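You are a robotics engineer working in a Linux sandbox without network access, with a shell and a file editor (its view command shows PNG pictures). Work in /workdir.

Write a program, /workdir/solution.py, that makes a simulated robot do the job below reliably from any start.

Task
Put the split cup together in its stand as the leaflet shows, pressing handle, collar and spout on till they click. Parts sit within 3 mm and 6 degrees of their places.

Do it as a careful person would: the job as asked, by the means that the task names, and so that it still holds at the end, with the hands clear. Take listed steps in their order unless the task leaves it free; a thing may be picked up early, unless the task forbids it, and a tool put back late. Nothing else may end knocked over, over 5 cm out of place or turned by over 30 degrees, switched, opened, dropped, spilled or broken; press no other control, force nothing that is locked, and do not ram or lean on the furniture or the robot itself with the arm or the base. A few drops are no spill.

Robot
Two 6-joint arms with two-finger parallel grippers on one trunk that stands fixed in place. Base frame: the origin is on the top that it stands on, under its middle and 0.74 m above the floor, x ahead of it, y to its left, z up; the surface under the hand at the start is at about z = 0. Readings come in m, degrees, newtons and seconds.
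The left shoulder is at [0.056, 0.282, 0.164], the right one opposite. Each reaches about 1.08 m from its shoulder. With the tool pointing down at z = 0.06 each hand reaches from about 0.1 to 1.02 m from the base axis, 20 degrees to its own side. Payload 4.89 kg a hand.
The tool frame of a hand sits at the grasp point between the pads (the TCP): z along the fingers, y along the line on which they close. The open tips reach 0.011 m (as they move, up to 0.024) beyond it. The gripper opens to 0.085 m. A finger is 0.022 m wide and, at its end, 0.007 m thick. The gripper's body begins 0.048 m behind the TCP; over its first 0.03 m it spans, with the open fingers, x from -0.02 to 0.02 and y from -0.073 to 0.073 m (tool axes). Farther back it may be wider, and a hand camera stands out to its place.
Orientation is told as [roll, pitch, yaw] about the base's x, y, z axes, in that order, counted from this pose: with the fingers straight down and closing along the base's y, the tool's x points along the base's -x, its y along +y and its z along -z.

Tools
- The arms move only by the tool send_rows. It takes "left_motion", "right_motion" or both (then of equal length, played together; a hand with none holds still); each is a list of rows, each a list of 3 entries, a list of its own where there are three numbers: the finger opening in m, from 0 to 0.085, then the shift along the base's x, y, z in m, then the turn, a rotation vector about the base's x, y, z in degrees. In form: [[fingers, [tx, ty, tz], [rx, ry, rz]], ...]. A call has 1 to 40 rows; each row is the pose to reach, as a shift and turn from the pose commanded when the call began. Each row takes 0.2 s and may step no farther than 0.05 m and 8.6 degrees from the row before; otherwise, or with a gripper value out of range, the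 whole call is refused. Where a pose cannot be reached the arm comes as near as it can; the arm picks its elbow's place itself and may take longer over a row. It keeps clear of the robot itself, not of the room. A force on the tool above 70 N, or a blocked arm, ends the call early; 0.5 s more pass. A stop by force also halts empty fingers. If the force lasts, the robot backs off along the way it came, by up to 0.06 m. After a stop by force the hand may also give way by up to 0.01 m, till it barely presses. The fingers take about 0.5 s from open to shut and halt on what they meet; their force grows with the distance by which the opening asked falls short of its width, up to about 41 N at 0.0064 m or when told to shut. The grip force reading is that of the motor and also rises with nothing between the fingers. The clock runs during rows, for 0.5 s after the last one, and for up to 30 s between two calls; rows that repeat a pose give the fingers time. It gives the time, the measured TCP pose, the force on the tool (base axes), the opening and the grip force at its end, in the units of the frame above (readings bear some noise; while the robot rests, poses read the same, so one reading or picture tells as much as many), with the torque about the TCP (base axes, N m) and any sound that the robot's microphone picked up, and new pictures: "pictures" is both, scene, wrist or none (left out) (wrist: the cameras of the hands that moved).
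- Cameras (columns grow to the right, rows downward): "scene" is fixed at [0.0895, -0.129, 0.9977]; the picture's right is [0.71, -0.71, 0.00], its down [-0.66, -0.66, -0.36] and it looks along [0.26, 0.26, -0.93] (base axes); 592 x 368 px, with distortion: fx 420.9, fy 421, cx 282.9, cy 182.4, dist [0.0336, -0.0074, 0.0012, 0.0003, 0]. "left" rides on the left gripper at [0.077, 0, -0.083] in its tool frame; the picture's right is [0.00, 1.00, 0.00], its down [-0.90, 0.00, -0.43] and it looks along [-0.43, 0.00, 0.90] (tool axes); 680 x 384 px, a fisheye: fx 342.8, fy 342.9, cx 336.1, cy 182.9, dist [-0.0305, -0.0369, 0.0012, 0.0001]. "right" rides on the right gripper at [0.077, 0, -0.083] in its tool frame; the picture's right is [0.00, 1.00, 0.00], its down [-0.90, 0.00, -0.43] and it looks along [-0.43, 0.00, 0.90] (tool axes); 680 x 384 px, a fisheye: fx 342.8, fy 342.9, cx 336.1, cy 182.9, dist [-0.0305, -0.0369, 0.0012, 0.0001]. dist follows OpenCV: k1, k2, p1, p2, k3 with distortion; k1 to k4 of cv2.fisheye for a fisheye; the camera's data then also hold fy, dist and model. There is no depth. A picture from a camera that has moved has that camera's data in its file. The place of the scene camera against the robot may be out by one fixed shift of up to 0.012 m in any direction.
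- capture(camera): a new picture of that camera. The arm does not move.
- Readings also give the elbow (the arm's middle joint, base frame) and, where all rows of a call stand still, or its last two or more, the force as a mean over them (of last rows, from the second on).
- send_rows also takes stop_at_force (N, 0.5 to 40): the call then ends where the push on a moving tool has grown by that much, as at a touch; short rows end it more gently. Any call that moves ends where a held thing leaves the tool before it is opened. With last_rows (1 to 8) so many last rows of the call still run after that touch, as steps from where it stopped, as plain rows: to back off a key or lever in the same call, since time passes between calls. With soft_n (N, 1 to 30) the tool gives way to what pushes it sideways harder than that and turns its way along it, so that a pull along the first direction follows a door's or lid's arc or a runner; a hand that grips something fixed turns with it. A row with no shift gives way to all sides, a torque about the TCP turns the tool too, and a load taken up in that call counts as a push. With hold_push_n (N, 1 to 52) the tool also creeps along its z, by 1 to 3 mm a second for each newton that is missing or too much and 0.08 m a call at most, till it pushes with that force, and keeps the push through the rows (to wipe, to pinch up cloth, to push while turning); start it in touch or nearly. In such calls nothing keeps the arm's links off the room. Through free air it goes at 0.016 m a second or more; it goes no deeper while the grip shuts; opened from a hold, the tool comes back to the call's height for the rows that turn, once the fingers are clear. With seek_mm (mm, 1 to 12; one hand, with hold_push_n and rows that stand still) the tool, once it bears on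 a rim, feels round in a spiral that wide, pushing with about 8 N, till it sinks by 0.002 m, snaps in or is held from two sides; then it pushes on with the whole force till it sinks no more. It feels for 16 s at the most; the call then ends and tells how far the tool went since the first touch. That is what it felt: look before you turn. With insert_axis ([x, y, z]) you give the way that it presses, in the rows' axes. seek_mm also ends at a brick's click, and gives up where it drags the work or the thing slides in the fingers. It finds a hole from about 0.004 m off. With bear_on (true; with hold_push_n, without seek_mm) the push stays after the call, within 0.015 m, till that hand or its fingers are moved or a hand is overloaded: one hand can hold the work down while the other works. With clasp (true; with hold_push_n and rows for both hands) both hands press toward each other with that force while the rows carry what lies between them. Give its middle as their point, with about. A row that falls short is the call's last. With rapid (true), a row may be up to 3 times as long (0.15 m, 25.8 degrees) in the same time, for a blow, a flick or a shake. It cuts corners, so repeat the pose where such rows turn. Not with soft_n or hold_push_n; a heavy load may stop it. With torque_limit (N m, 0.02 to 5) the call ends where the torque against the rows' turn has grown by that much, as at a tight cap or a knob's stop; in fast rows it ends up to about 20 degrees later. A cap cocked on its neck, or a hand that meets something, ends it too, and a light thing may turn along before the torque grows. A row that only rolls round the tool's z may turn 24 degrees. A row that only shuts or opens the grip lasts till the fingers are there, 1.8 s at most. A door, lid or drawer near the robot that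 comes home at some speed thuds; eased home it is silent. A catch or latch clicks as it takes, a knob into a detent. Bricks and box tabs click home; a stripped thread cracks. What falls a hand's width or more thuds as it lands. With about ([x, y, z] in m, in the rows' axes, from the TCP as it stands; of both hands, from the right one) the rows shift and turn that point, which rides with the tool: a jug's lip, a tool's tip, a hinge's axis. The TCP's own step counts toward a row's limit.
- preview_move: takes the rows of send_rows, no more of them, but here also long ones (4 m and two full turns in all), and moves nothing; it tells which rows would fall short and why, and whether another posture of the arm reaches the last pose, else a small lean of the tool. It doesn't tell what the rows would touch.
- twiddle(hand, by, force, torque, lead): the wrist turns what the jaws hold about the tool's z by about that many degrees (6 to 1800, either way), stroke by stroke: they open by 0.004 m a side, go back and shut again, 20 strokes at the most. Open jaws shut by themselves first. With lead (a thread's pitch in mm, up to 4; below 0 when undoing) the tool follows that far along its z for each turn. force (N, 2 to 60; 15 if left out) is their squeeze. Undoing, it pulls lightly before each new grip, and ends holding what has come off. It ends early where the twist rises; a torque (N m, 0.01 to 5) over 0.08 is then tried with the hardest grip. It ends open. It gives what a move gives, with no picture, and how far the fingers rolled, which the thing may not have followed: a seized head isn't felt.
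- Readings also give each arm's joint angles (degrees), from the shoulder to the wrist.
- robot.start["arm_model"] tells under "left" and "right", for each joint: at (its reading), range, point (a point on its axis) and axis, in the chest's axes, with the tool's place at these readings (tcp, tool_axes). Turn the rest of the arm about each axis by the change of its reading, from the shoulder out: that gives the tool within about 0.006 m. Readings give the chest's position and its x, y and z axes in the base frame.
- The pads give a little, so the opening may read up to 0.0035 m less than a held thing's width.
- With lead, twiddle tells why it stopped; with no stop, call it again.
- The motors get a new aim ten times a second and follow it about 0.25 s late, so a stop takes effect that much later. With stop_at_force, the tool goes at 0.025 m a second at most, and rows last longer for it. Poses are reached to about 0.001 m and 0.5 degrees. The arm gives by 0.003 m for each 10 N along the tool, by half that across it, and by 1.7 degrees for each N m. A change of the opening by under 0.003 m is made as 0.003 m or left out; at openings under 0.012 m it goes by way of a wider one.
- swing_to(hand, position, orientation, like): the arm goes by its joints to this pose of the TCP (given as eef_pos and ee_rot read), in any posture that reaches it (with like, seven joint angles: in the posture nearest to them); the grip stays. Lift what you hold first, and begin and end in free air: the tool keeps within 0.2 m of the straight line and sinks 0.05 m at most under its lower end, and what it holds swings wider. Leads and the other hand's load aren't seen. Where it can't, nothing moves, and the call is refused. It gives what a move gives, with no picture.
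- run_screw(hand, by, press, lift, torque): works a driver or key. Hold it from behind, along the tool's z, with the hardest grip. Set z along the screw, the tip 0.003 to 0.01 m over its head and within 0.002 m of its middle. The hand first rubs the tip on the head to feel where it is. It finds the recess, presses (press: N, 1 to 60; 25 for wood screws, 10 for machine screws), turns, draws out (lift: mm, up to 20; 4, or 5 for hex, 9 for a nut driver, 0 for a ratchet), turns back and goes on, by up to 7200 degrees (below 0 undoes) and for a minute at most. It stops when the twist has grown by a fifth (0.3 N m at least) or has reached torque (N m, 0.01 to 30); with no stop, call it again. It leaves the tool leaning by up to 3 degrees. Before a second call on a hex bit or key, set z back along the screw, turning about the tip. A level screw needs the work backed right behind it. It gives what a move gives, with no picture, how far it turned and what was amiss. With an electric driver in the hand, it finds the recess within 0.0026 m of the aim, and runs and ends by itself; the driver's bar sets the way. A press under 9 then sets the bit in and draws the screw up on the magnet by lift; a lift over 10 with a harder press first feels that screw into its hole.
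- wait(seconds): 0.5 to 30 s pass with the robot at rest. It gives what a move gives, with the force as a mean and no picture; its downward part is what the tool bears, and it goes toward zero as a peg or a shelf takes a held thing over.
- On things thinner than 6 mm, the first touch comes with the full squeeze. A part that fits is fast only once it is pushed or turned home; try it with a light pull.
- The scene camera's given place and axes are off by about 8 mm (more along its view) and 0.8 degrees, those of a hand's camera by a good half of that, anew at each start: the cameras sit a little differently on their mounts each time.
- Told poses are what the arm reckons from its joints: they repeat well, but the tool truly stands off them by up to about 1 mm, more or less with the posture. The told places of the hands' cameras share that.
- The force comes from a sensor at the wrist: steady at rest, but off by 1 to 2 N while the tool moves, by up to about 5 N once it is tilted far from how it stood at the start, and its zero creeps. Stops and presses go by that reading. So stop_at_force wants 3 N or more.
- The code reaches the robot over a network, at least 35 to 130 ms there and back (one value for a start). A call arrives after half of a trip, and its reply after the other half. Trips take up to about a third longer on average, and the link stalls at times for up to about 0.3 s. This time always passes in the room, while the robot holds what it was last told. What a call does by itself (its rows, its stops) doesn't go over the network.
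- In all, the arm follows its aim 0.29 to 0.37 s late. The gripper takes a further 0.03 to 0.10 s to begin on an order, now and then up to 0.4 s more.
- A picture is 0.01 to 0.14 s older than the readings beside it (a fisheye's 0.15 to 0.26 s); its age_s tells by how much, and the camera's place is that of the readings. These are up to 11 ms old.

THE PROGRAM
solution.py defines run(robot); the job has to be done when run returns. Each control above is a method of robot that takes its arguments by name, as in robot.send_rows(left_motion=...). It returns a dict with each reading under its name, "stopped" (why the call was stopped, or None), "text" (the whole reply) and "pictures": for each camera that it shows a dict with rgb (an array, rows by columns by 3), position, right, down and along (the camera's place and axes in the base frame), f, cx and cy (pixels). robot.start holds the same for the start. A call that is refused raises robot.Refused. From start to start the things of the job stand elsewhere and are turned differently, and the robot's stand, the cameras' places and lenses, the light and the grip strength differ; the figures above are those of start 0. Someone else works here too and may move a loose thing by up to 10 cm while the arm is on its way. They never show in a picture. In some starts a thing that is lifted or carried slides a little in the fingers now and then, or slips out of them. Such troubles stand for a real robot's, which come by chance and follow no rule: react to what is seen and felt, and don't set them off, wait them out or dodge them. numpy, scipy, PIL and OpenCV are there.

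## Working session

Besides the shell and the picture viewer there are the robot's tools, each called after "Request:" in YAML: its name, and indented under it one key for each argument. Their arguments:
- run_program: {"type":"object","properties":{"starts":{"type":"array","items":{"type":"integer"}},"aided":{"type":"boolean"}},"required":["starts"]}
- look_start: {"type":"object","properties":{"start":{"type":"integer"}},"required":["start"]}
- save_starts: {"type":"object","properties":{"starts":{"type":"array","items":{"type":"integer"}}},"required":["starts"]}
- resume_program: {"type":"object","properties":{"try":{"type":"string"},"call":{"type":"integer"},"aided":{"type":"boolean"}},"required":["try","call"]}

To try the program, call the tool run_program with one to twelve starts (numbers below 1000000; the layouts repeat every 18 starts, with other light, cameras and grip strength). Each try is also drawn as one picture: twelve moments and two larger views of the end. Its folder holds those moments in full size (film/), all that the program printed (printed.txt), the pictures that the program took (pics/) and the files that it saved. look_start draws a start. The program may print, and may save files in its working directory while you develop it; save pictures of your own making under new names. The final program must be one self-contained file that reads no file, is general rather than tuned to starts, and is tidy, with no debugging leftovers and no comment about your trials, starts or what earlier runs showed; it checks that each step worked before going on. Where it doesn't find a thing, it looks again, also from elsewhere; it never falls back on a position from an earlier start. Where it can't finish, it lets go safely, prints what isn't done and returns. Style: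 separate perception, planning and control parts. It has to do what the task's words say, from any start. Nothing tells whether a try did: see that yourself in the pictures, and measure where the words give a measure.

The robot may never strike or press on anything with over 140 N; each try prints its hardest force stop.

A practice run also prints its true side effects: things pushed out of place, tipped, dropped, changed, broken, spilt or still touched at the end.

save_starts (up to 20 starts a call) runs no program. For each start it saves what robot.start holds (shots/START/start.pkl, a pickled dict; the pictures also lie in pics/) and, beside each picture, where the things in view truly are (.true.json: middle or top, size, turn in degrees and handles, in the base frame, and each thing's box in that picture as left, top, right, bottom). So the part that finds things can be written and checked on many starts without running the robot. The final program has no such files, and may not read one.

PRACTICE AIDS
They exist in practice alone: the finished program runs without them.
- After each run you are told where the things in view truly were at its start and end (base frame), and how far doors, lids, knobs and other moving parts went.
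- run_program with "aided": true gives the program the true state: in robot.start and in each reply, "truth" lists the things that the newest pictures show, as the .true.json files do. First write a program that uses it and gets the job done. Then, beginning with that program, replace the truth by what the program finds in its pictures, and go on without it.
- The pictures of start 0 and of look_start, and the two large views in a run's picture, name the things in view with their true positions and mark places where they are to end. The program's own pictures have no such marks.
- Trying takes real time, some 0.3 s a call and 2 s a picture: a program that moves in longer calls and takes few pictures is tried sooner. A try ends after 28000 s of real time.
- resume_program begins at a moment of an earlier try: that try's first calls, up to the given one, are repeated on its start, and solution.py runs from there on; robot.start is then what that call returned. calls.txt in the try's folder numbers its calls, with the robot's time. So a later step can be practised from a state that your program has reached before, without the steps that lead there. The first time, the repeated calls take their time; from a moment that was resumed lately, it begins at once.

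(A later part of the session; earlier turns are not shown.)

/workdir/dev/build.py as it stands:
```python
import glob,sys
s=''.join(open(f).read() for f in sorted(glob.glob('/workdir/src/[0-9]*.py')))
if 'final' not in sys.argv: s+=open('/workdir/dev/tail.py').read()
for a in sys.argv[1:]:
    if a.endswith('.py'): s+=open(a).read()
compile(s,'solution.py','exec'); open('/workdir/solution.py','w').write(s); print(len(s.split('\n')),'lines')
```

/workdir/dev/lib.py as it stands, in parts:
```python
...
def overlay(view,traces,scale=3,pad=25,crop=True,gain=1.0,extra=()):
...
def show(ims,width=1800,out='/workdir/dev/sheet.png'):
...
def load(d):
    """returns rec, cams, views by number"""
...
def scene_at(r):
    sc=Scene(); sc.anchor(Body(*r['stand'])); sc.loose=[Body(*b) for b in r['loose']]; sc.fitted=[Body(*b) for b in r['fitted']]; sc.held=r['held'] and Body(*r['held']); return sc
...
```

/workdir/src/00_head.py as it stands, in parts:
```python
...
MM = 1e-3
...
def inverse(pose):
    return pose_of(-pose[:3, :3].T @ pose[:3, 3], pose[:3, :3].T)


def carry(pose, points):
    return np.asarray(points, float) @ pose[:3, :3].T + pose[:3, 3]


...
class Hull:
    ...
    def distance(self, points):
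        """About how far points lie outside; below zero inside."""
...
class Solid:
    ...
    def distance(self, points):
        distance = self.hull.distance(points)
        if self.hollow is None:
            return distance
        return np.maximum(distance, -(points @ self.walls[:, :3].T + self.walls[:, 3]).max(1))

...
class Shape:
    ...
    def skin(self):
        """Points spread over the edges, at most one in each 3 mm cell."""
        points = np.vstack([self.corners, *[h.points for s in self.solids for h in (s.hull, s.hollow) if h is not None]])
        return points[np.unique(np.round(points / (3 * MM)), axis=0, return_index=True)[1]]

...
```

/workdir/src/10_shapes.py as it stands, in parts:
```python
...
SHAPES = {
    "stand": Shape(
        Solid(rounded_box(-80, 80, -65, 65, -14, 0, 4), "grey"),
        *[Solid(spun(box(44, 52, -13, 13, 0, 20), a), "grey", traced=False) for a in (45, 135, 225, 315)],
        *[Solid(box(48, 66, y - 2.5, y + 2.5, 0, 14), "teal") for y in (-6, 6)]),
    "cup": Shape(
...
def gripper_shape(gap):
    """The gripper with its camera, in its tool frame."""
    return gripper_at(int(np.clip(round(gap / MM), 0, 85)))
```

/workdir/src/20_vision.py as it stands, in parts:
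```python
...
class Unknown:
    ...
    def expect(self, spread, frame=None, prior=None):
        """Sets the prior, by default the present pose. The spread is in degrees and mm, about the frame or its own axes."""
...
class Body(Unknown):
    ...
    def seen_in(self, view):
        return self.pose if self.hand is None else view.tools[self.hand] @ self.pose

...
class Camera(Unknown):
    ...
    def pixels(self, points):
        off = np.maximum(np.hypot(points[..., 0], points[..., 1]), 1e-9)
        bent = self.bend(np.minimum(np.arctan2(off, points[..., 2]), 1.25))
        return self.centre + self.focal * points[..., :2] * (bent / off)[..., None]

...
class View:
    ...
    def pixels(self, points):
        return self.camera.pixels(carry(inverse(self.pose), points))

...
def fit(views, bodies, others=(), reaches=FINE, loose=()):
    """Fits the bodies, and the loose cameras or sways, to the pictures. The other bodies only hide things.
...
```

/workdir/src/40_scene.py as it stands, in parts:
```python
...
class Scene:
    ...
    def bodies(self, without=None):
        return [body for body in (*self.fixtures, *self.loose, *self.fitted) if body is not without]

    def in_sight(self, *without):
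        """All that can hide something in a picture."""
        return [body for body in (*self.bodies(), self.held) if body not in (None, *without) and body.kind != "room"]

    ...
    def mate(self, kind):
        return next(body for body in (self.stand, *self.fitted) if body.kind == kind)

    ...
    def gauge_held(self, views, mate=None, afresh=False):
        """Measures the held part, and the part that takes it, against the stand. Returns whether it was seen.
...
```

View /workdir/dev/sheet.png

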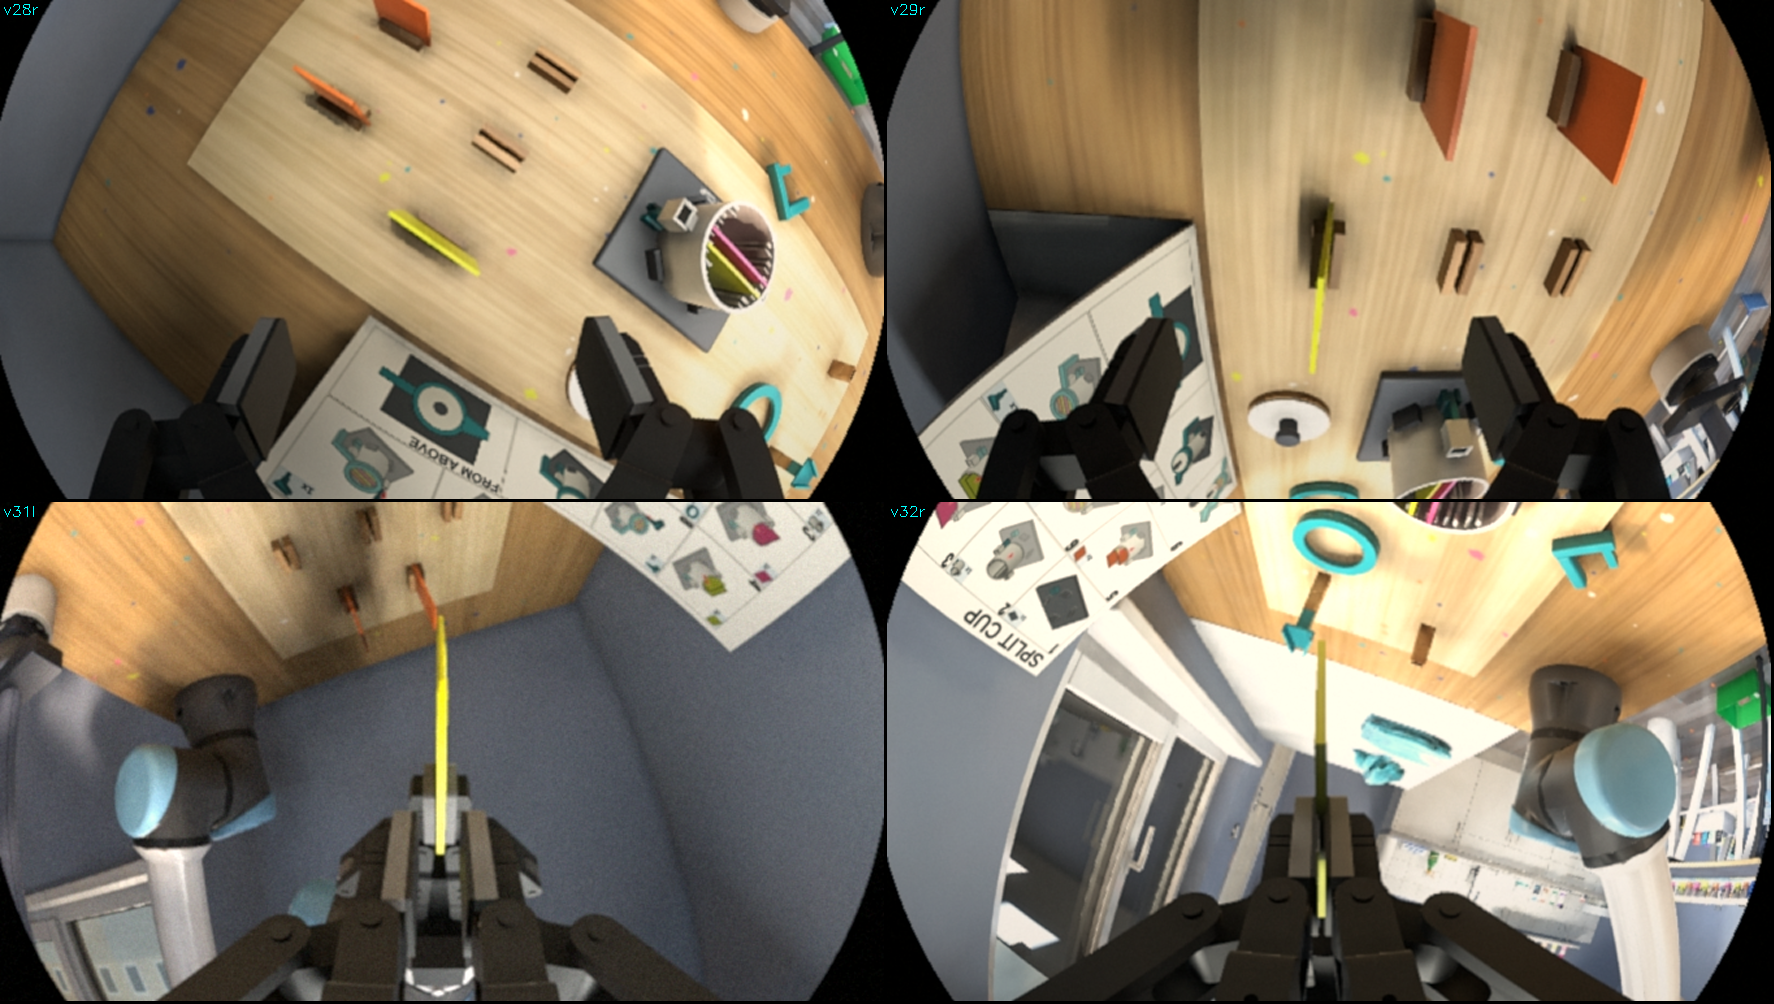

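```bash
cd /workdir && grep -n -B9 "LOWER handle" runs/014_start43/log.txt | grep -E "stop_at_force|LOWER|n=2 " | cut -c1-190 | awk 'NR<=26 || NR>=75'; for s in 37 38 39 43 45 46 48; do echo $s $(grep LOWER runs/014_start$s/log.txt | awk '{printf "%s:%s:%s ", substr($2,1,3), $(NF-2)=="True"?"T":"F", $NF}'); done
```

```text
230-  #257 t=537.2 r n=2 g=0 d=[-0.1  0.3  0. ] r=0  -> [ 293.2 -121.9  134. ] F [-0.2, 0.9, -0.2] gap 17.9/36.2 
231-  #258 t=538.3 r n=2 g=0 d=[ 0.5 -0.4  0. ] r=0  -> [ 293.9 -122.7  134.1] F [-0.4, 1.1, 0.3] gap 17.9/37.6 
232-  #259 t=539.5 r n=2 g=0 d=[-0.   0.2  0. ] r=0  -> [ 293.9 -122.7  134.1] F [-0.6, 1.1, 0.3] gap 17.9/36.7 
233-  #260 t=540.6 r n=2 g=0 d=[-0.   0.2  0. ] r=0  -> [ 293.9 -122.7  134.1] F [-0.6, 1.1, 0.3] gap 17.9/37.3 
234-  #261 t=542.9 r n=11 g=0 d=[  0.   0. -10.] r=0 {'stop_at_force': 6} -> [ 293.8 -122.6  128.1] F [-1.6, 0.4, 1.1] gap 17.9/37.1 stopped in row 8 (right hand): TOUCH
235:LOWER handle False height 21.3
239-  #267 t=549.6 r n=2 g=0 d=[ 0.3 -0.4  0. ] r=0  -> [ 294.3 -123.7  134.1] F [0.2, 1.3, -0.6] gap 17.9/36.5 
240-  #268 t=550.8 r n=2 g=0 d=[-0.4  0.1  0. ] r=0  -> [ 294.3 -123.7  134.1] F [0.1, 1.1, -0.4] gap 17.9/36.9 
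241-  #269 t=551.9 r n=2 g=0 d=[-0.4  0.1  0. ] r=0  -> [ 293.4 -123.3  133.8] F [-0.1, 1.1, -1.2] gap 17.9/36.3 
242-  #270 t=553.0 r n=2 g=0 d=[ 0.2 -0.2  0. ] r=0  -> [ 293.4 -123.3  133.8] F [0.1, 1.1, -1.1] gap 17.9/36.7 
243-  #271 t=555.0 r n=11 g=0 d=[  0.   0. -10.] r=0 {'stop_at_force': 6} -> [ 294.3 -123.4  128.5] F [-0.8, 0.9, 0.2] gap 17.9/36.8 stopped in row 7 (right hand): TOUCH
244:LOWER handle False height 21.6
248-  #277 t=562.0 r n=2 g=0 d=[0.3 0.3 0. ] r=0  -> [ 293.5 -122.   134.3] F [-0.1, 1.1, 0.2] gap 17.9/37.1 
249-  #278 t=563.1 r n=2 g=0 d=[0.3 0.3 0. ] r=0  -> [ 294.2 -121.3  134.4] F [0.3, 1.2, -0.1] gap 17.9/36.6 
250-  #279 t=564.2 r n=2 g=0 d=[-0.2 -0.1  0. ] r=0  -> [ 294.2 -121.3  134.4] F [0.3, 1.3, -0.1] gap 17.9/36.7 
251-  #280 t=565.4 r n=2 g=0 d=[-0.2 -0.1  0. ] r=0  -> [ 294.2 -121.3  134.4] F [0.0, 1.2, 0.0] gap 17.9/36.5 
252-  #281 t=567.7 r n=11 g=0 d=[  0.   0. -10.] r=0 {'stop_at_force': 6} -> [ 293.6 -121.8  128.2] F [0.2, 0.7, 0.3] gap 17.9/36.9 stopped in row 8 (right hand): TOUCH
253:LOWER handle False height 21.4
257-  #287 t=574.9 r n=2 g=0 d=[ 0.1 -0.4  0. ] r=0  -> [ 294.9 -121.7  134.2] F [-0.2, 0.3, -0.3] gap 17.9/36.8 
258-  #288 t=576.0 r n=2 g=0 d=[ 0.1 -0.4  0. ] r=0  -> [ 294.6 -122.5  134.3] F [-0.2, 0.9, -0.9] gap 17.9/36.9 
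259-  #289 t=577.1 r n=2 g=0 d=[0.3 0.1 0. ] r=0  -> [ 295.1 -123.3  134.1] F [-0.2, 1.0, -1.1] gap 17.9/36.9 
260-  #290 t=578.2 r n=2 g=0 d=[-0.1  0.7  0. ] r=0  -> [ 294.9 -121.6  133.8] F [-0.2, 1.2, -0.5] gap 17.9/36.5 
261-  #291 t=580.4 r n=11 g=0 d=[  0.   0. -10.] r=0 {'stop_at_force': 6} -> [ 294.8 -121.9  128.5] F [0.1, 1.3, 0.4] gap 17.9/36.7 stopped in row 8 (right hand): TOUCH
262:LOWER handle False height 22.0
266-  #297 t=587.5 r n=2 g=0 d=[-0.7 -0.3  0. ] r=0  -> [ 292.7 -123.   133.6] F [-0.3, 0.9, -1.0] gap 17.9/36.8 
267-  #298 t=588.6 r n=2 g=0 d=[-0.1  0.2  0. ] r=0  -> [ 292.7 -123.   133.6] F [-0.1, 1.1, -0.8] gap 17.9/36.5 
352-  #393 t=710.0 r n=11 g=0 d=[  0.   0. -10.] r=0 {'stop_at_force': 6} -> [ 293.3 -122.3  127.9] F [-1.3, 1.2, -0.1] gap 17.9/37.1 stopped in row 8 (right hand): TOUCH
353:LOWER handle False height 21.2
357-  #399 t=716.9 r n=2 g=0 d=[-0.3  0.3  0. ] r=0  -> [ 295.1 -123.   133.2] F [-0.7, 1.1, -0.7] gap 17.9/36.8 
358-  #400 t=718.0 r n=2 g=0 d=[ 0.2 -0.2  0. ] r=0  -> [ 295.2 -123.   133.3] F [-0.5, 1.2, -0.8] gap 17.9/36.5 
359-  #401 t=719.1 r n=2 g=0 d=[ 0.2 -0.2  0. ] r=0  -> [ 296.  -123.7  133.6] F [-0.7, 1.4, -0.8] gap 17.9/36.7 
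360-  #402 t=720.3 r n=2 g=0 d=[-0.4  0.3  0. ] r=0  -> [ 295.1 -123.1  133.5] F [-0.6, 1.1, -0.9] gap 17.9/36.9 
361-  #403 t=722.2 r n=11 g=0 d=[  0.   0. -10.] r=0 {'stop_at_force': 6} -> [ 295.1 -122.8  128.9] F [-0.5, 1.0, -0.4] gap 17.9/37.2 stopped in row 6 (right hand): TOUCH
362:LOWER handle False height 22.3
368-  #413 t=733.2 r n=2 g=0 d=[-0.3  0.2  0. ] r=0  -> [ 293.6 -121.7  134.2] F [-0.2, 0.8, 0.3] gap 17.9/36.8 
369-  #414 t=734.3 r n=2 g=0 d=[-0.3  0.2  0. ] r=0  -> [ 293.  -121.   134.1] F [-0.4, 1.2, 0.0] gap 17.9/36.6 
370-  #415 t=735.5 r n=2 g=0 d=[ 0.1 -0.3  0. ] r=0  -> [ 293.  -121.   134.1] F [-0.4, 1.0, 0.3] gap 17.9/36.7 
371-  #416 t=736.6 r n=2 g=0 d=[ 0.1 -0.3  0. ] r=0  -> [ 293.2 -122.5  134. ] F [0.0, 1.9, -0.5] gap 17.9/36.6 
372-  #417 t=738.9 r n=11 g=0 d=[  0.   0. -10.] r=0 {'stop_at_force': 6} -> [ 293.  -122.3  127.5] F [-0.8, 1.1, 0.1] gap 17.9/36.3 stopped in row 8 (right hand): TOUCH
373:LOWER handle False height 20.8
377-  #423 t=746.1 r n=2 g=0 d=[0.1 0.2 0. ] r=0  -> [ 295.2 -121.6  133.3] F [-0.7, 1.5, -0.4] gap 17.9/36.8 
378-  #424 t=748.0 r n=11 g=0 d=[  0.   0. -10.] r=0 {'stop_at_force': 6} -> [ 295.4 -121.   129. ] F [-0.1, 1.8, 0.5] gap 17.9/36.6 stopped in row 6 (right hand): TOUCH
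379:LOWER handle False height 22.5
385-  #434 t=760.7 r n=11 g=0 d=[  0.   0. -10.] r=0 {'stop_at_force': 6} -> [ 293.2 -123.2  124. ] F [0.1, 1.0, -0.2] gap 17.9/37.0 
386-  #435 t=763.4 r n=11 g=0 d=[  0.    0.  -19.5] r=0 {'stop_at_force': 6} -> [ 293.5 -122.9  107. ] F [-0.3, 1.3, 0.4] gap 17.9/36.8 stopped in row 10 (right hand): TOUCH
387:LOWER handle True height 0.5
37 cup:T:0.6 lon:T:20.3 med:T:19.6 med:T:20.6 sho:T:20.0 sho:T:20.4
38 cup:T:0.8 lon:T:19.2 med:T:19.9 med:T:20.0 sho:T:20.1 sho:T:19.4 han:F:21.0 han:T:1.6 col:T:1.4 spo:T:0.9 lid:T:-0.0
39 cup:T:0.5 lon:T:20.0 med:T:19.7 med:T:20.4 sho:T:19.8 sho:T:19.9 han:F:21.7 han:T:1.5 col:T:1.0 spo:T:-0.4 lid:T:-0.2
43 cup:T:0.4 lon:T:20.0 med:T:20.6 med:T:20.2 sho:T:20.4 sho:T:19.9 han:F:21.3 han:F:21.6 han:F:21.4 han:F:22.0 han:F:21.4 han:F:22.0 han:F:21.6 han:F:22.0 han:F:20.7 han:F:21.1 han:F:20.3 han:F:21.4 han:F:21.6 han:F:21.2 han:F:22.3 han:F:20.8 han:F:22.5 han:T:0.5 col:T:1.1 spo:F:20.9 spo:F:21.3 spo:F:20.6 spo:F:21.5 spo:F:21.1 spo:F:21.8 spo:T:1.1 lid:T:-0.4
45 cup:F:12.2 cup:F:12.8 cup:T:0.7 lon:T:19.4 med:T:20.3 med:T:19.5 sho:T:19.7 sho:T:19.9 han:T:0.8 col:T:1.2 spo:F:20.8 spo:F:27.2 spo:T:0.9 lid:T:0.1
46 cup:F:12.4 cup:F:15.0 cup:F:13.2 cup:F:12.9 cup:T:0.6 lon:T:19.6 med:T:19.6 med:T:20.6 sho:T:20.4 sho:T:19.4 han:F:20.8 han:T:1.6 col:T:0.8 spo:T:1.2 lid:T:0.1
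48 cup:T:0.6 lon:T:19.9 med:T:19.4 med:T:20.1 sho:T:20.3 sho:T:20.2 han:T:1.7 col:T:0.9 spo:T:0.3 lid:T:-0.2
```

```bash
cd /workdir && cat > dev/m.py <<'E'
exec(open('/workdir/dev/lib.py').read())
rec,cams,V=load('runs/014_start43')
ims=[]
for k,r in rec:
    if k=='gauge_held' and r['args'][0][0][1] in (63,):
        sc=scene_at(r); vs=[V[a[1]] for a in r['args'][0]]
        for h in cams: cams[h].pose=r['mounts'][h]
        cup=sc.mate('cup'); cup.seat=sc.stand.pose
        sc.gauge_held(vs,cup)
        tr=fit(vs,[sc.held.expect(None),cup.expect(None)],sc.in_sight(sc.held,cup),(2,))
        for v in vs:
            c=v.pixels(carry(sc.held.seen_in(v),[0,0,0.002])); s=7
            for t in ([],tr):
                im=overlay(v,t,s,crop=False,gain=1.3); x,y=(c*s).astype(int); ims.append(im[max(y-420,0):y+420,max(x-440,0):x+440])
show(ims,1800)
E
python3 dev/m.py
```

```text
(no output)
```

View /workdir/dev/sheet.png

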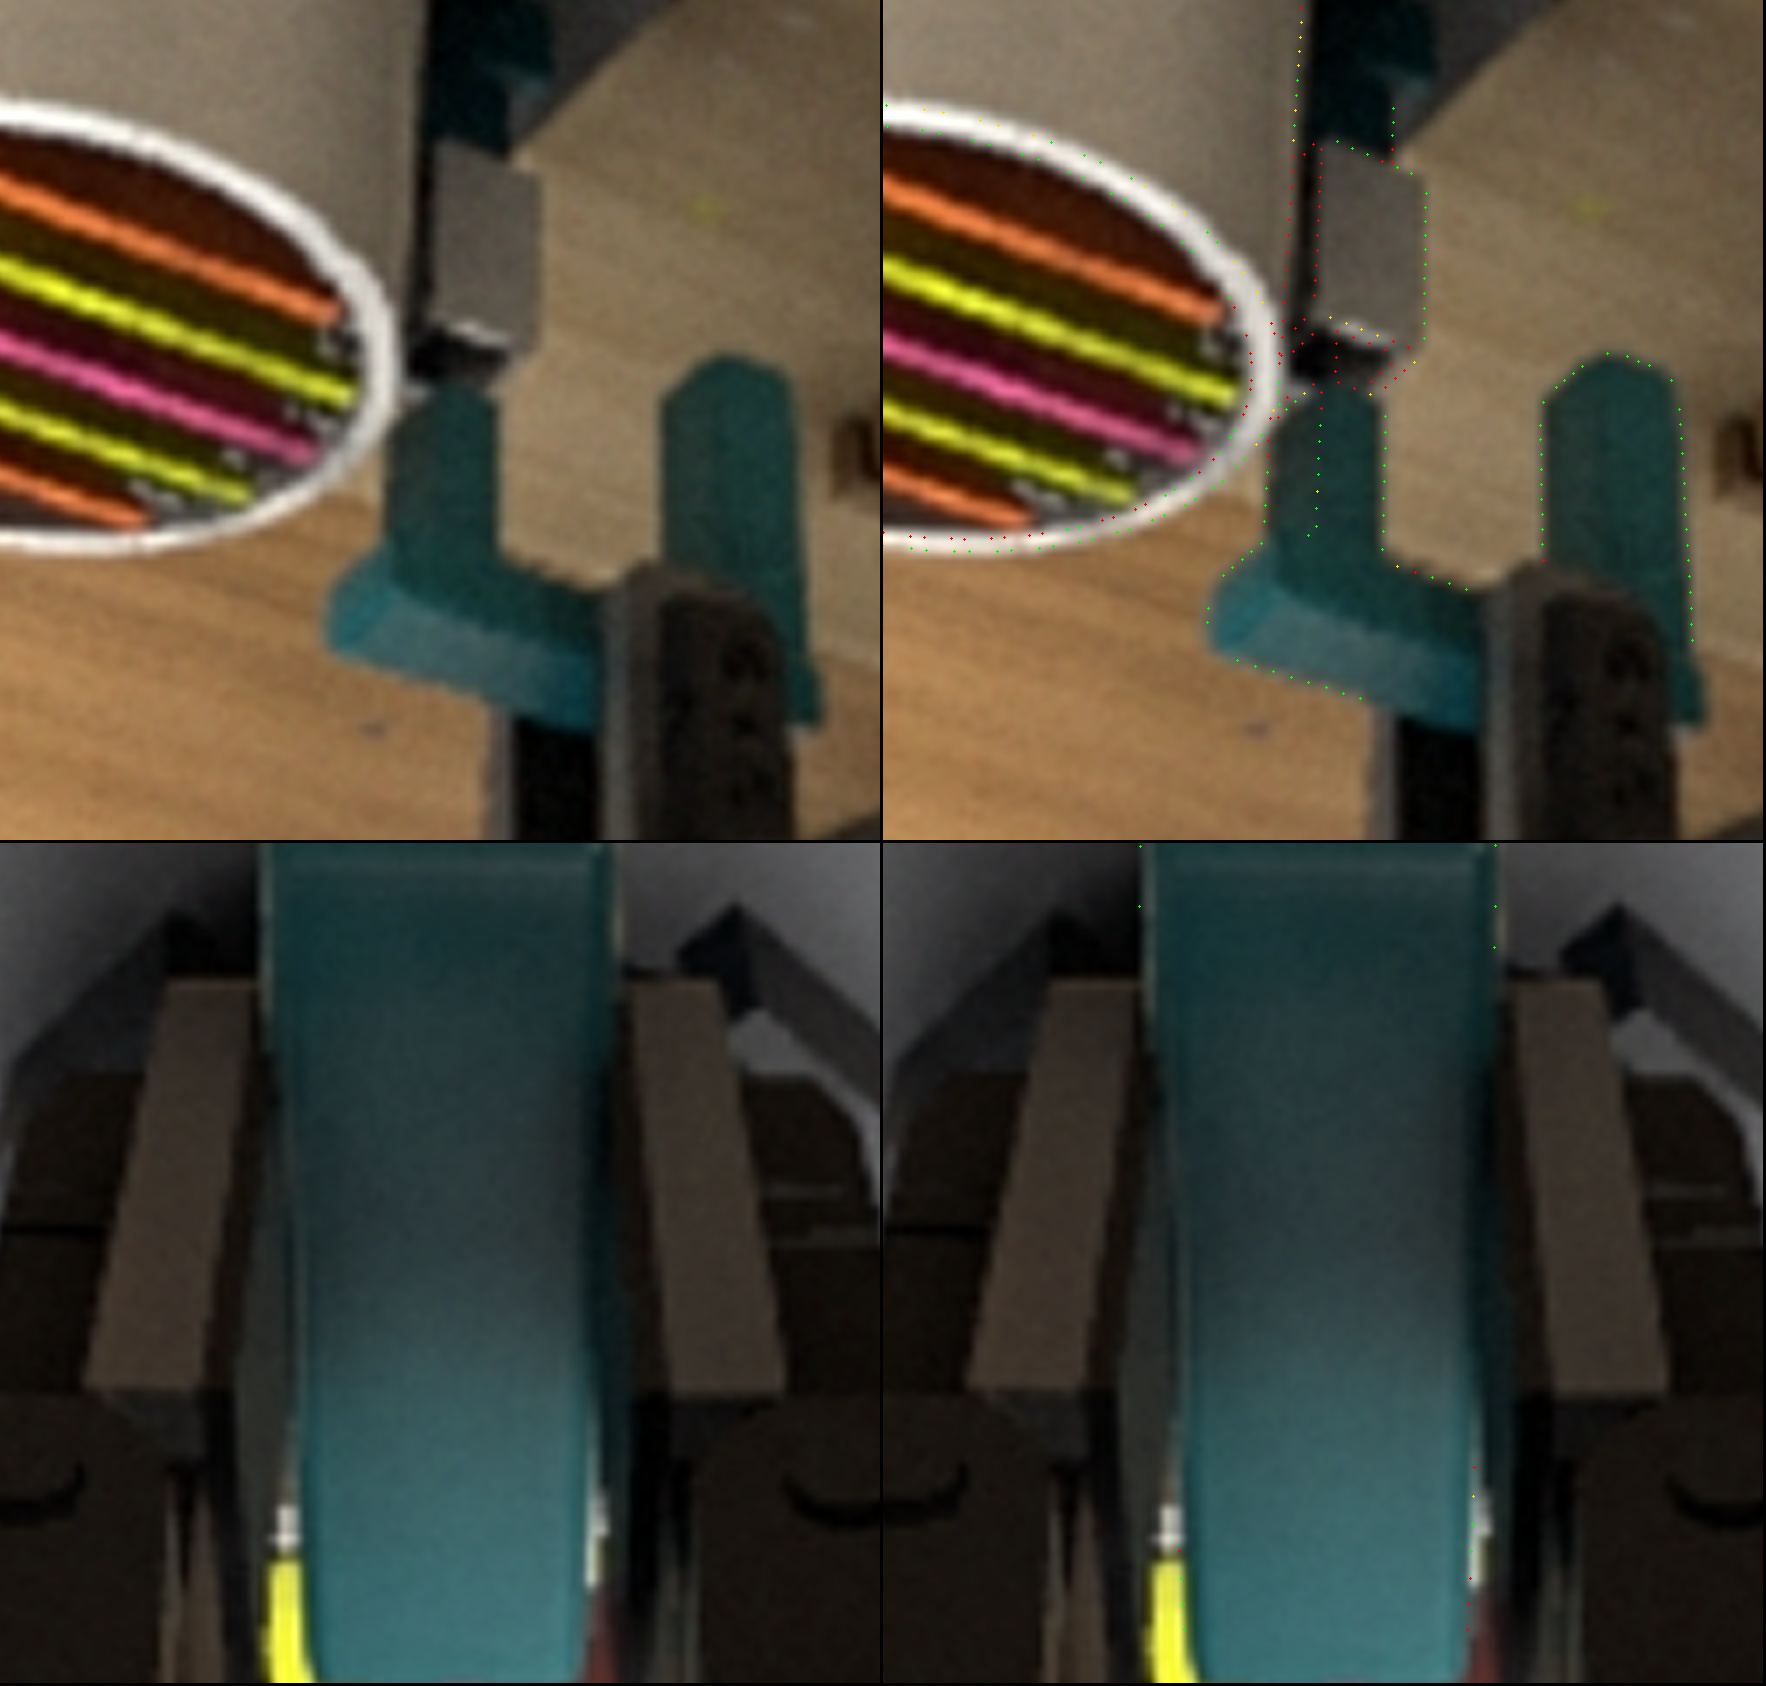

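```bash
cd /workdir && sed -n 255,264p runs/014_start43/calls.txt; grep -n -B2 "LOWER spout" runs/014_start43/log.txt | cut -c1-200 | head -8;  grep -n -B2 "LOWER cup" runs/014_start46/log.txt | cut -c1-200 | head -8; cat > solution.py <<'E'
def run(robot):
    hand = 'right' if robot.start['right_grasp_force'] > 10 else 'left'
    def rep(r):
        print(r['time_s'], r[hand+'_eef_pos'], r[hand+'_ee_rot'], r[hand+'_ft_force'], r[hand+'_finger_gap'], r['stopped'])
        print([l for l in r['text'].split('\n') if not l.startswith(('time_s','left','right','chest'))])
    rep(robot.start)
    r = robot.send_rows(**{hand+'_motion': 3*[[0,[0,0,0],[0,0,0]]]}, hold_push_n=8, seek_mm=3, insert_axis=[0,0,-1], pictures='both')
    rep(r)
E
```

```text
255 533.8 s capture
256 536.1 s send_rows
257 537.2 s send_rows
258 538.3 s send_rows
259 539.5 s send_rows
260 540.6 s send_rows
261 542.9 s send_rows
262 544.8 s send_rows
263 546.0 s wait
264 546.1 s capture
450-  #505 t=911.2 l n=11 g=0 d=[  0.   0. -10.] r=0 {'stop_at_force': 6} -> [277.6  13.5 163.8] F [0.0, 0.4, 2.2] gap 2.7/31.9 
451-  #506 t=912.6 l n=12 g=0 d=[  0.    0.  -23.1] r=0 {'stop_at_force': 6} -> [277.5  13.7 163.6] F [-0.3, 0.1, 1.1] gap 2.7/31.9 stopped in row 4 (left hand): TOUCH
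452:LOWER spout False height 20.9
--
460-  #516 t=926.4 l n=11 g=0 d=[  0.   0. -10.] r=0 {'stop_at_force': 6} -> [278.9  14.1 164.2] F [-0.4, 0.6, 1.9] gap 2.7/31.8 
461-  #517 t=927.7 l n=12 g=0 d=[  0.    0.  -23.5] r=0 {'stop_at_force': 6} -> [278.8  14.2 164.1] F [-0.3, 0.2, 0.7] gap 2.7/31.3 stopped in row 3 (left hand): TOUCH
462:LOWER spout False height 21.3
--
47-  #52 t=116.9 l n=11 g=0 d=[  0.   0. -10.] r=0 {'stop_at_force': 6} -> [301.6   9.1 120.2] F [0.0, 0.5, -0.5] gap 4.7/39.8 
48-  #53 t=118.2 l n=10 g=0 d=[  0.    0.  -15.1] r=0 {'stop_at_force': 6} -> [301.1   9.2 119.5] F [0.0, 0.5, 0.2] gap 4.7/40.2 stopped in row 4 (left hand): TOUCH
49:LOWER cup False height 12.4
--
56-  #62 t=128.4 l n=2 g=0 d=[-0.4 -0.1  0. ] r=0  -> [302.8   9.4 130.1] F [0.0, 0.1, -1.2] gap 4.7/39.7 
57-  #63 t=131.0 l n=11 g=0 d=[  0.   0. -10.] r=0 {'stop_at_force': 6} -> [301.8   9.  122.4] F [0.0, 0.7, -0.9] gap 4.7/40.5 stopped in row 10 (left hand): TOUCH
58:LOWER cup False height 15.0
--
```

Request:
resume_program:
  try: "014_start43"
  call: 261
  aided: true

```text
start 43: the program ran to its end; ended at 548 s after 1 calls; force stops 0; side effects: split handle is still touched; picture: runs/015_start43/film.png
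truly, at the start (base frame, m): split cup middle [0.178, 0.159, 0.049], turned -101.0 degrees; long divider middle [0.235, -0.24, 0.047], turned -90.0 degrees; medium divider middle [0.325, -0.24, 0.047], turned -90.0 degrees; medium divider middle [0.415, -0.24, 0.047], turned -90.0 degrees; short divider middle [0.28, -0.37, 0.047], turned -90.0 degrees; short divider middle [0.37, -0.37, 0.047], turned -90.0 degrees; dust lid middle [0.437, -0.14, 0.025], turned 94.0 degrees; cup handle middle [0.286, 0.215, 0.018], turned 161.0 degrees; cup collar middle [0.41, 0.135, 0.017], turned 100.0 degrees; cup spout middle [0.398, 0.27, 0.076], turned -90.0 degrees; split cup leaflet middle [0.598, -0.04, 0.133], turned -90.0 degrees; split cup board middle [0.323, -0.04, 0.033], turned -90.0 degrees; cup stand middle [0.293, -0.04, 0.026], turned -90.0 degrees
truly, at the end (base frame, m): split cup middle [0.293, -0.04, 0.063], turned -90.0 degrees; long divider middle [0.293, -0.04, 0.065], turned -90.0 degrees; medium divider middle [0.28, -0.041, 0.065], turned -90.0 degrees; medium divider middle [0.306, -0.04, 0.065], turned -90.0 degrees; short divider middle [0.319, -0.039, 0.065], turned -90.0 degrees; short divider middle [0.267, -0.041, 0.065], turned -90.0 degrees; dust lid middle [0.437, -0.14, 0.025], turned 94.0 degrees; cup handle middle [0.294, -0.117, 0.066], turned -90.0 degrees; cup collar middle [0.41, 0.135, 0.017], turned 100.0 degrees; cup spout middle [0.398, 0.27, 0.076], turned -90.0 degrees; cup stand middle [0.293, -0.04, 0.026], turned -90.0 degrees; split cup board middle [0.323, -0.04, 0.033], turned -90.0 degrees; split cup leaflet middle [0.598, -0.04, 0.133], turned -90.0 degrees
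542.9 [0.294, -0.1225, 0.1282] [0.5, -0.5, 89.3] [-1.6, 0.4, 1.1] 0.0179 stopped in row 8 (right hand): the force on the tool changed by as much as was asked; the commanded pose now lies on the row's line, as far along as the tool got
["stopped in row 8 (right hand): the force on the tool changed by as much as was asked; the commanded pose now lies on the row's line, as far along as the tool got"]
548.2 [0.294, -0.1245, 0.1069] [0.5, -1.0, 89.6] [-0.7, 1.2, 0.5] 0.0179 stopped in row 3 (right hand): it sank and bears again, or is held from two sides; the commanded pose is now the measured one
['the right tool went since the first touch: [0.0, -0.0016, -0.0209]', 'stopped in row 3 (right hand): it sank and bears again, or is held from two sides; the commanded pose is now the measured one']
```

Request:
resume_program:
  try: "014_start43"
  call: 506

```text
start 43: the program ran to its end; ended at 917 s after 1 calls; force stops 0; side effects: split spout is still touched; picture: runs/016_start43/film.png
truly, at the start (base frame, m): split cup middle [0.178, 0.159, 0.049], turned -101.0 degrees; long divider middle [0.235, -0.24, 0.047], turned -90.0 degrees; medium divider middle [0.325, -0.24, 0.047], turned -90.0 degrees; medium divider middle [0.415, -0.24, 0.047], turned -90.0 degrees; short divider middle [0.28, -0.37, 0.047], turned -90.0 degrees; short divider middle [0.37, -0.37, 0.047], turned -90.0 degrees; dust lid middle [0.437, -0.14, 0.025], turned 94.0 degrees; cup handle middle [0.286, 0.215, 0.018], turned 161.0 degrees; cup collar middle [0.41, 0.135, 0.017], turned 100.0 degrees; cup spout middle [0.398, 0.27, 0.076], turned -90.0 degrees; split cup leaflet middle [0.598, -0.04, 0.133], turned -90.0 degrees; split cup board middle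 [0.323, -0.04, 0.033], turned -90.0 degrees; cup stand middle [0.293, -0.04, 0.026], turned -90.0 degrees
truly, at the end (base frame, m): split cup middle [0.293, -0.04, 0.063], turned -90.0 degrees; long divider middle [0.293, -0.04, 0.065], turned -90.0 degrees; medium divider middle [0.28, -0.04, 0.065], turned -90.0 degrees; medium divider middle [0.306, -0.04, 0.065], turned -90.0 degrees; short divider middle [0.319, -0.039, 0.065], turned -90.0 degrees; short divider middle [0.267, -0.041, 0.065], turned -90.0 degrees; dust lid middle [0.437, -0.14, 0.025], turned 94.0 degrees; cup handle middle [0.293, -0.117, 0.065], turned -90.0 degrees; cup collar middle [0.293, -0.04, 0.103], turned 100.0 degrees; cup spout middle [0.293, 0.025, 0.095], turned -90.0 degrees; cup stand middle [0.293, -0.04, 0.026], turned -90.0 degrees; split cup board middle [0.323, -0.04, 0.033], turned -90.0 degrees; split cup leaflet middle [0.598, -0.04, 0.133], turned -90.0 degrees
912.6 [0.2776, 0.0137, 0.1635] [0.1, 1.3, -101.4] [-0.3, 0.1, 1.1] 0.0027 stopped in row 4 (left hand): the force on the tool changed by as much as was asked; the commanded pose now lies on the row's line, as far along as the tool got
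["stopped in row 4 (left hand): the force on the tool changed by as much as was asked; the commanded pose now lies on the row's line, as far along as the tool got"]
916.7 [0.2773, 0.0139, 0.1431] [0.1, 1.3, -101.4] [-0.3, 0.5, 2.3] 0.0027 stopped in row 3 (left hand): it sank and bears again, or is held from two sides; the commanded pose is now the measured one
['the left tool went since the first touch: [-0.0003, 0.0002, -0.0204]', 'stopped in row 3 (left hand): it sank and bears again, or is held from two sides; the commanded pose is now the measured one']
```

Request:
resume_program:
  try: "014_start46"
  call: 53

```text
start 46: the program ran to its end; ended at 121 s after 1 calls; force stops 0; side effects: split body is still touched; picture: runs/017_start46/film.png
truly, at the start (base frame, m): split cup middle [0.267, 0.305, 0.049], turned 168.0 degrees; long divider middle [0.284, -0.19, 0.047], turned -90.0 degrees; medium divider middle [0.374, -0.19, 0.047], turned -90.0 degrees; medium divider middle [0.464, -0.19, 0.047], turned -90.0 degrees; short divider middle [0.329, -0.32, 0.047], turned -90.0 degrees; short divider middle [0.419, -0.32, 0.047], turned -90.0 degrees; dust lid middle [0.483, 0.01, 0.026], turned -90.0 degrees; cup handle middle [0.18, 0.218, 0.015], turned 168.0 degrees; cup collar middle [0.475, 0.23, 0.017], turned -16.0 degrees; cup spout middle [0.448, 0.32, 0.076], turned -90.0 degrees; split cup leaflet middle [0.648, 0.01, 0.133], turned -90.0 degrees; split cup board middle [0.373, 0.01, 0.033], turned -90.0 degrees; cup stand middle [0.343, 0.01, 0.026], turned -90.0 degrees
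truly, at the end (base frame, m): split cup middle [0.342, 0.01, 0.063], turned -90.0 degrees; long divider middle [0.284, -0.19, 0.047], turned -90.0 degrees; medium divider middle [0.374, -0.19, 0.047], turned -90.0 degrees; medium divider middle [0.464, -0.19, 0.047], turned -90.0 degrees; short divider middle [0.329, -0.32, 0.047], turned -90.0 degrees; short divider middle [0.419, -0.32, 0.047], turned -90.0 degrees; dust lid middle [0.483, 0.01, 0.026], turned -90.0 degrees; cup handle middle [0.18, 0.218, 0.015], turned 168.0 degrees; cup collar middle [0.475, 0.23, 0.017], turned -16.0 degrees; cup spout middle [0.448, 0.32, 0.076], turned -90.0 degrees; cup stand middle [0.343, 0.01, 0.026], turned -90.0 degrees; split cup board middle [0.373, 0.01, 0.033], turned -90.0 degrees; split cup leaflet middle [0.648, 0.01, 0.133], turned -90.0 degrees
118.2 [0.3009, 0.0092, 0.1195] [-0.6, 0.4, 91.8] [0.0, 0.5, 0.2] 0.0047 stopped in row 4 (left hand): the force on the tool changed by as much as was asked; the commanded pose now lies on the row's line, as far along as the tool got
["stopped in row 4 (left hand): the force on the tool changed by as much as was asked; the commanded pose now lies on the row's line, as far along as the tool got"]
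121.4 [0.3005, 0.0092, 0.1078] [-0.5, 0.1, 92.0] [0.8, 0.1, 0.5] 0.0047 stopped in row 3 (left hand): it sank and bears again, or is held from two sides; the commanded pose is now the measured one
['the left tool went since the first touch: [0.0, -0.0002, -0.0112]', 'stopped in row 3 (left hand): it sank and bears again, or is held from two sides; the commanded pose is now the measured one']
```

```bash
cd /workdir
python3 dev/build.py; cp -r src dev/src_014; cat > dev/m.py <<'E'
exec(open('/workdir/dev/lib.py').read())
rec,cams,V=load('runs/014_start38')
r=[r for k,r in rec if k=='track' and r['args'][1][1]==42][0]; sc=scene_at(r)
tool=V[42].tools['left'].copy(); tool[:3,3]=np.array([256.4,361.6,47.4])*MM
g=gripper_shape(0.0232); pts=carry(tool,g.skin)
for b in sc.bodies():
    for k,s in enumerate(b.shape.solids):
        d=s.distance(carry(inverse(b.pose),pts))
        if d.min()<0.008: print(b.kind,k,'%.1f'%(d.min()/MM),'tool pt',g.skin[d.argmin()]/MM,'stand pt',carry(inverse(sc.stand.pose),pts[d.argmin()])/MM)
ims=[]
for n in (42,43,44,2):
    v=V[n]; s=6
    post=SHAPES['board'].solids[-2]; sp=SHAPES['board'].solids[-3]
    pts=carry(sc.stand.pose,np.vstack([post.hull.points,sp.hull.points]))
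    im=overlay(v,[],s,crop=False,gain=1.2,extra=[pts]); x,y=(v.pixels(carry(sc.stand.pose,post.middle))*s).astype(int); ims.append(im[max(y-300,0):y+300,max(x-300,0):x+300])
show([i for i in ims if i.size],1850)
E
python3 dev/m.py
```

```text
1978 lines
board 7 5.4 tool pt [-19.5     12.72   -26.1381] stand pt [-333.0637  -64.9072   44.0231]
handle 1 3.5 tool pt [-11.     -11.5     21.8317] stand pt [-342.2237  -94.6819   -0.581 ]
```

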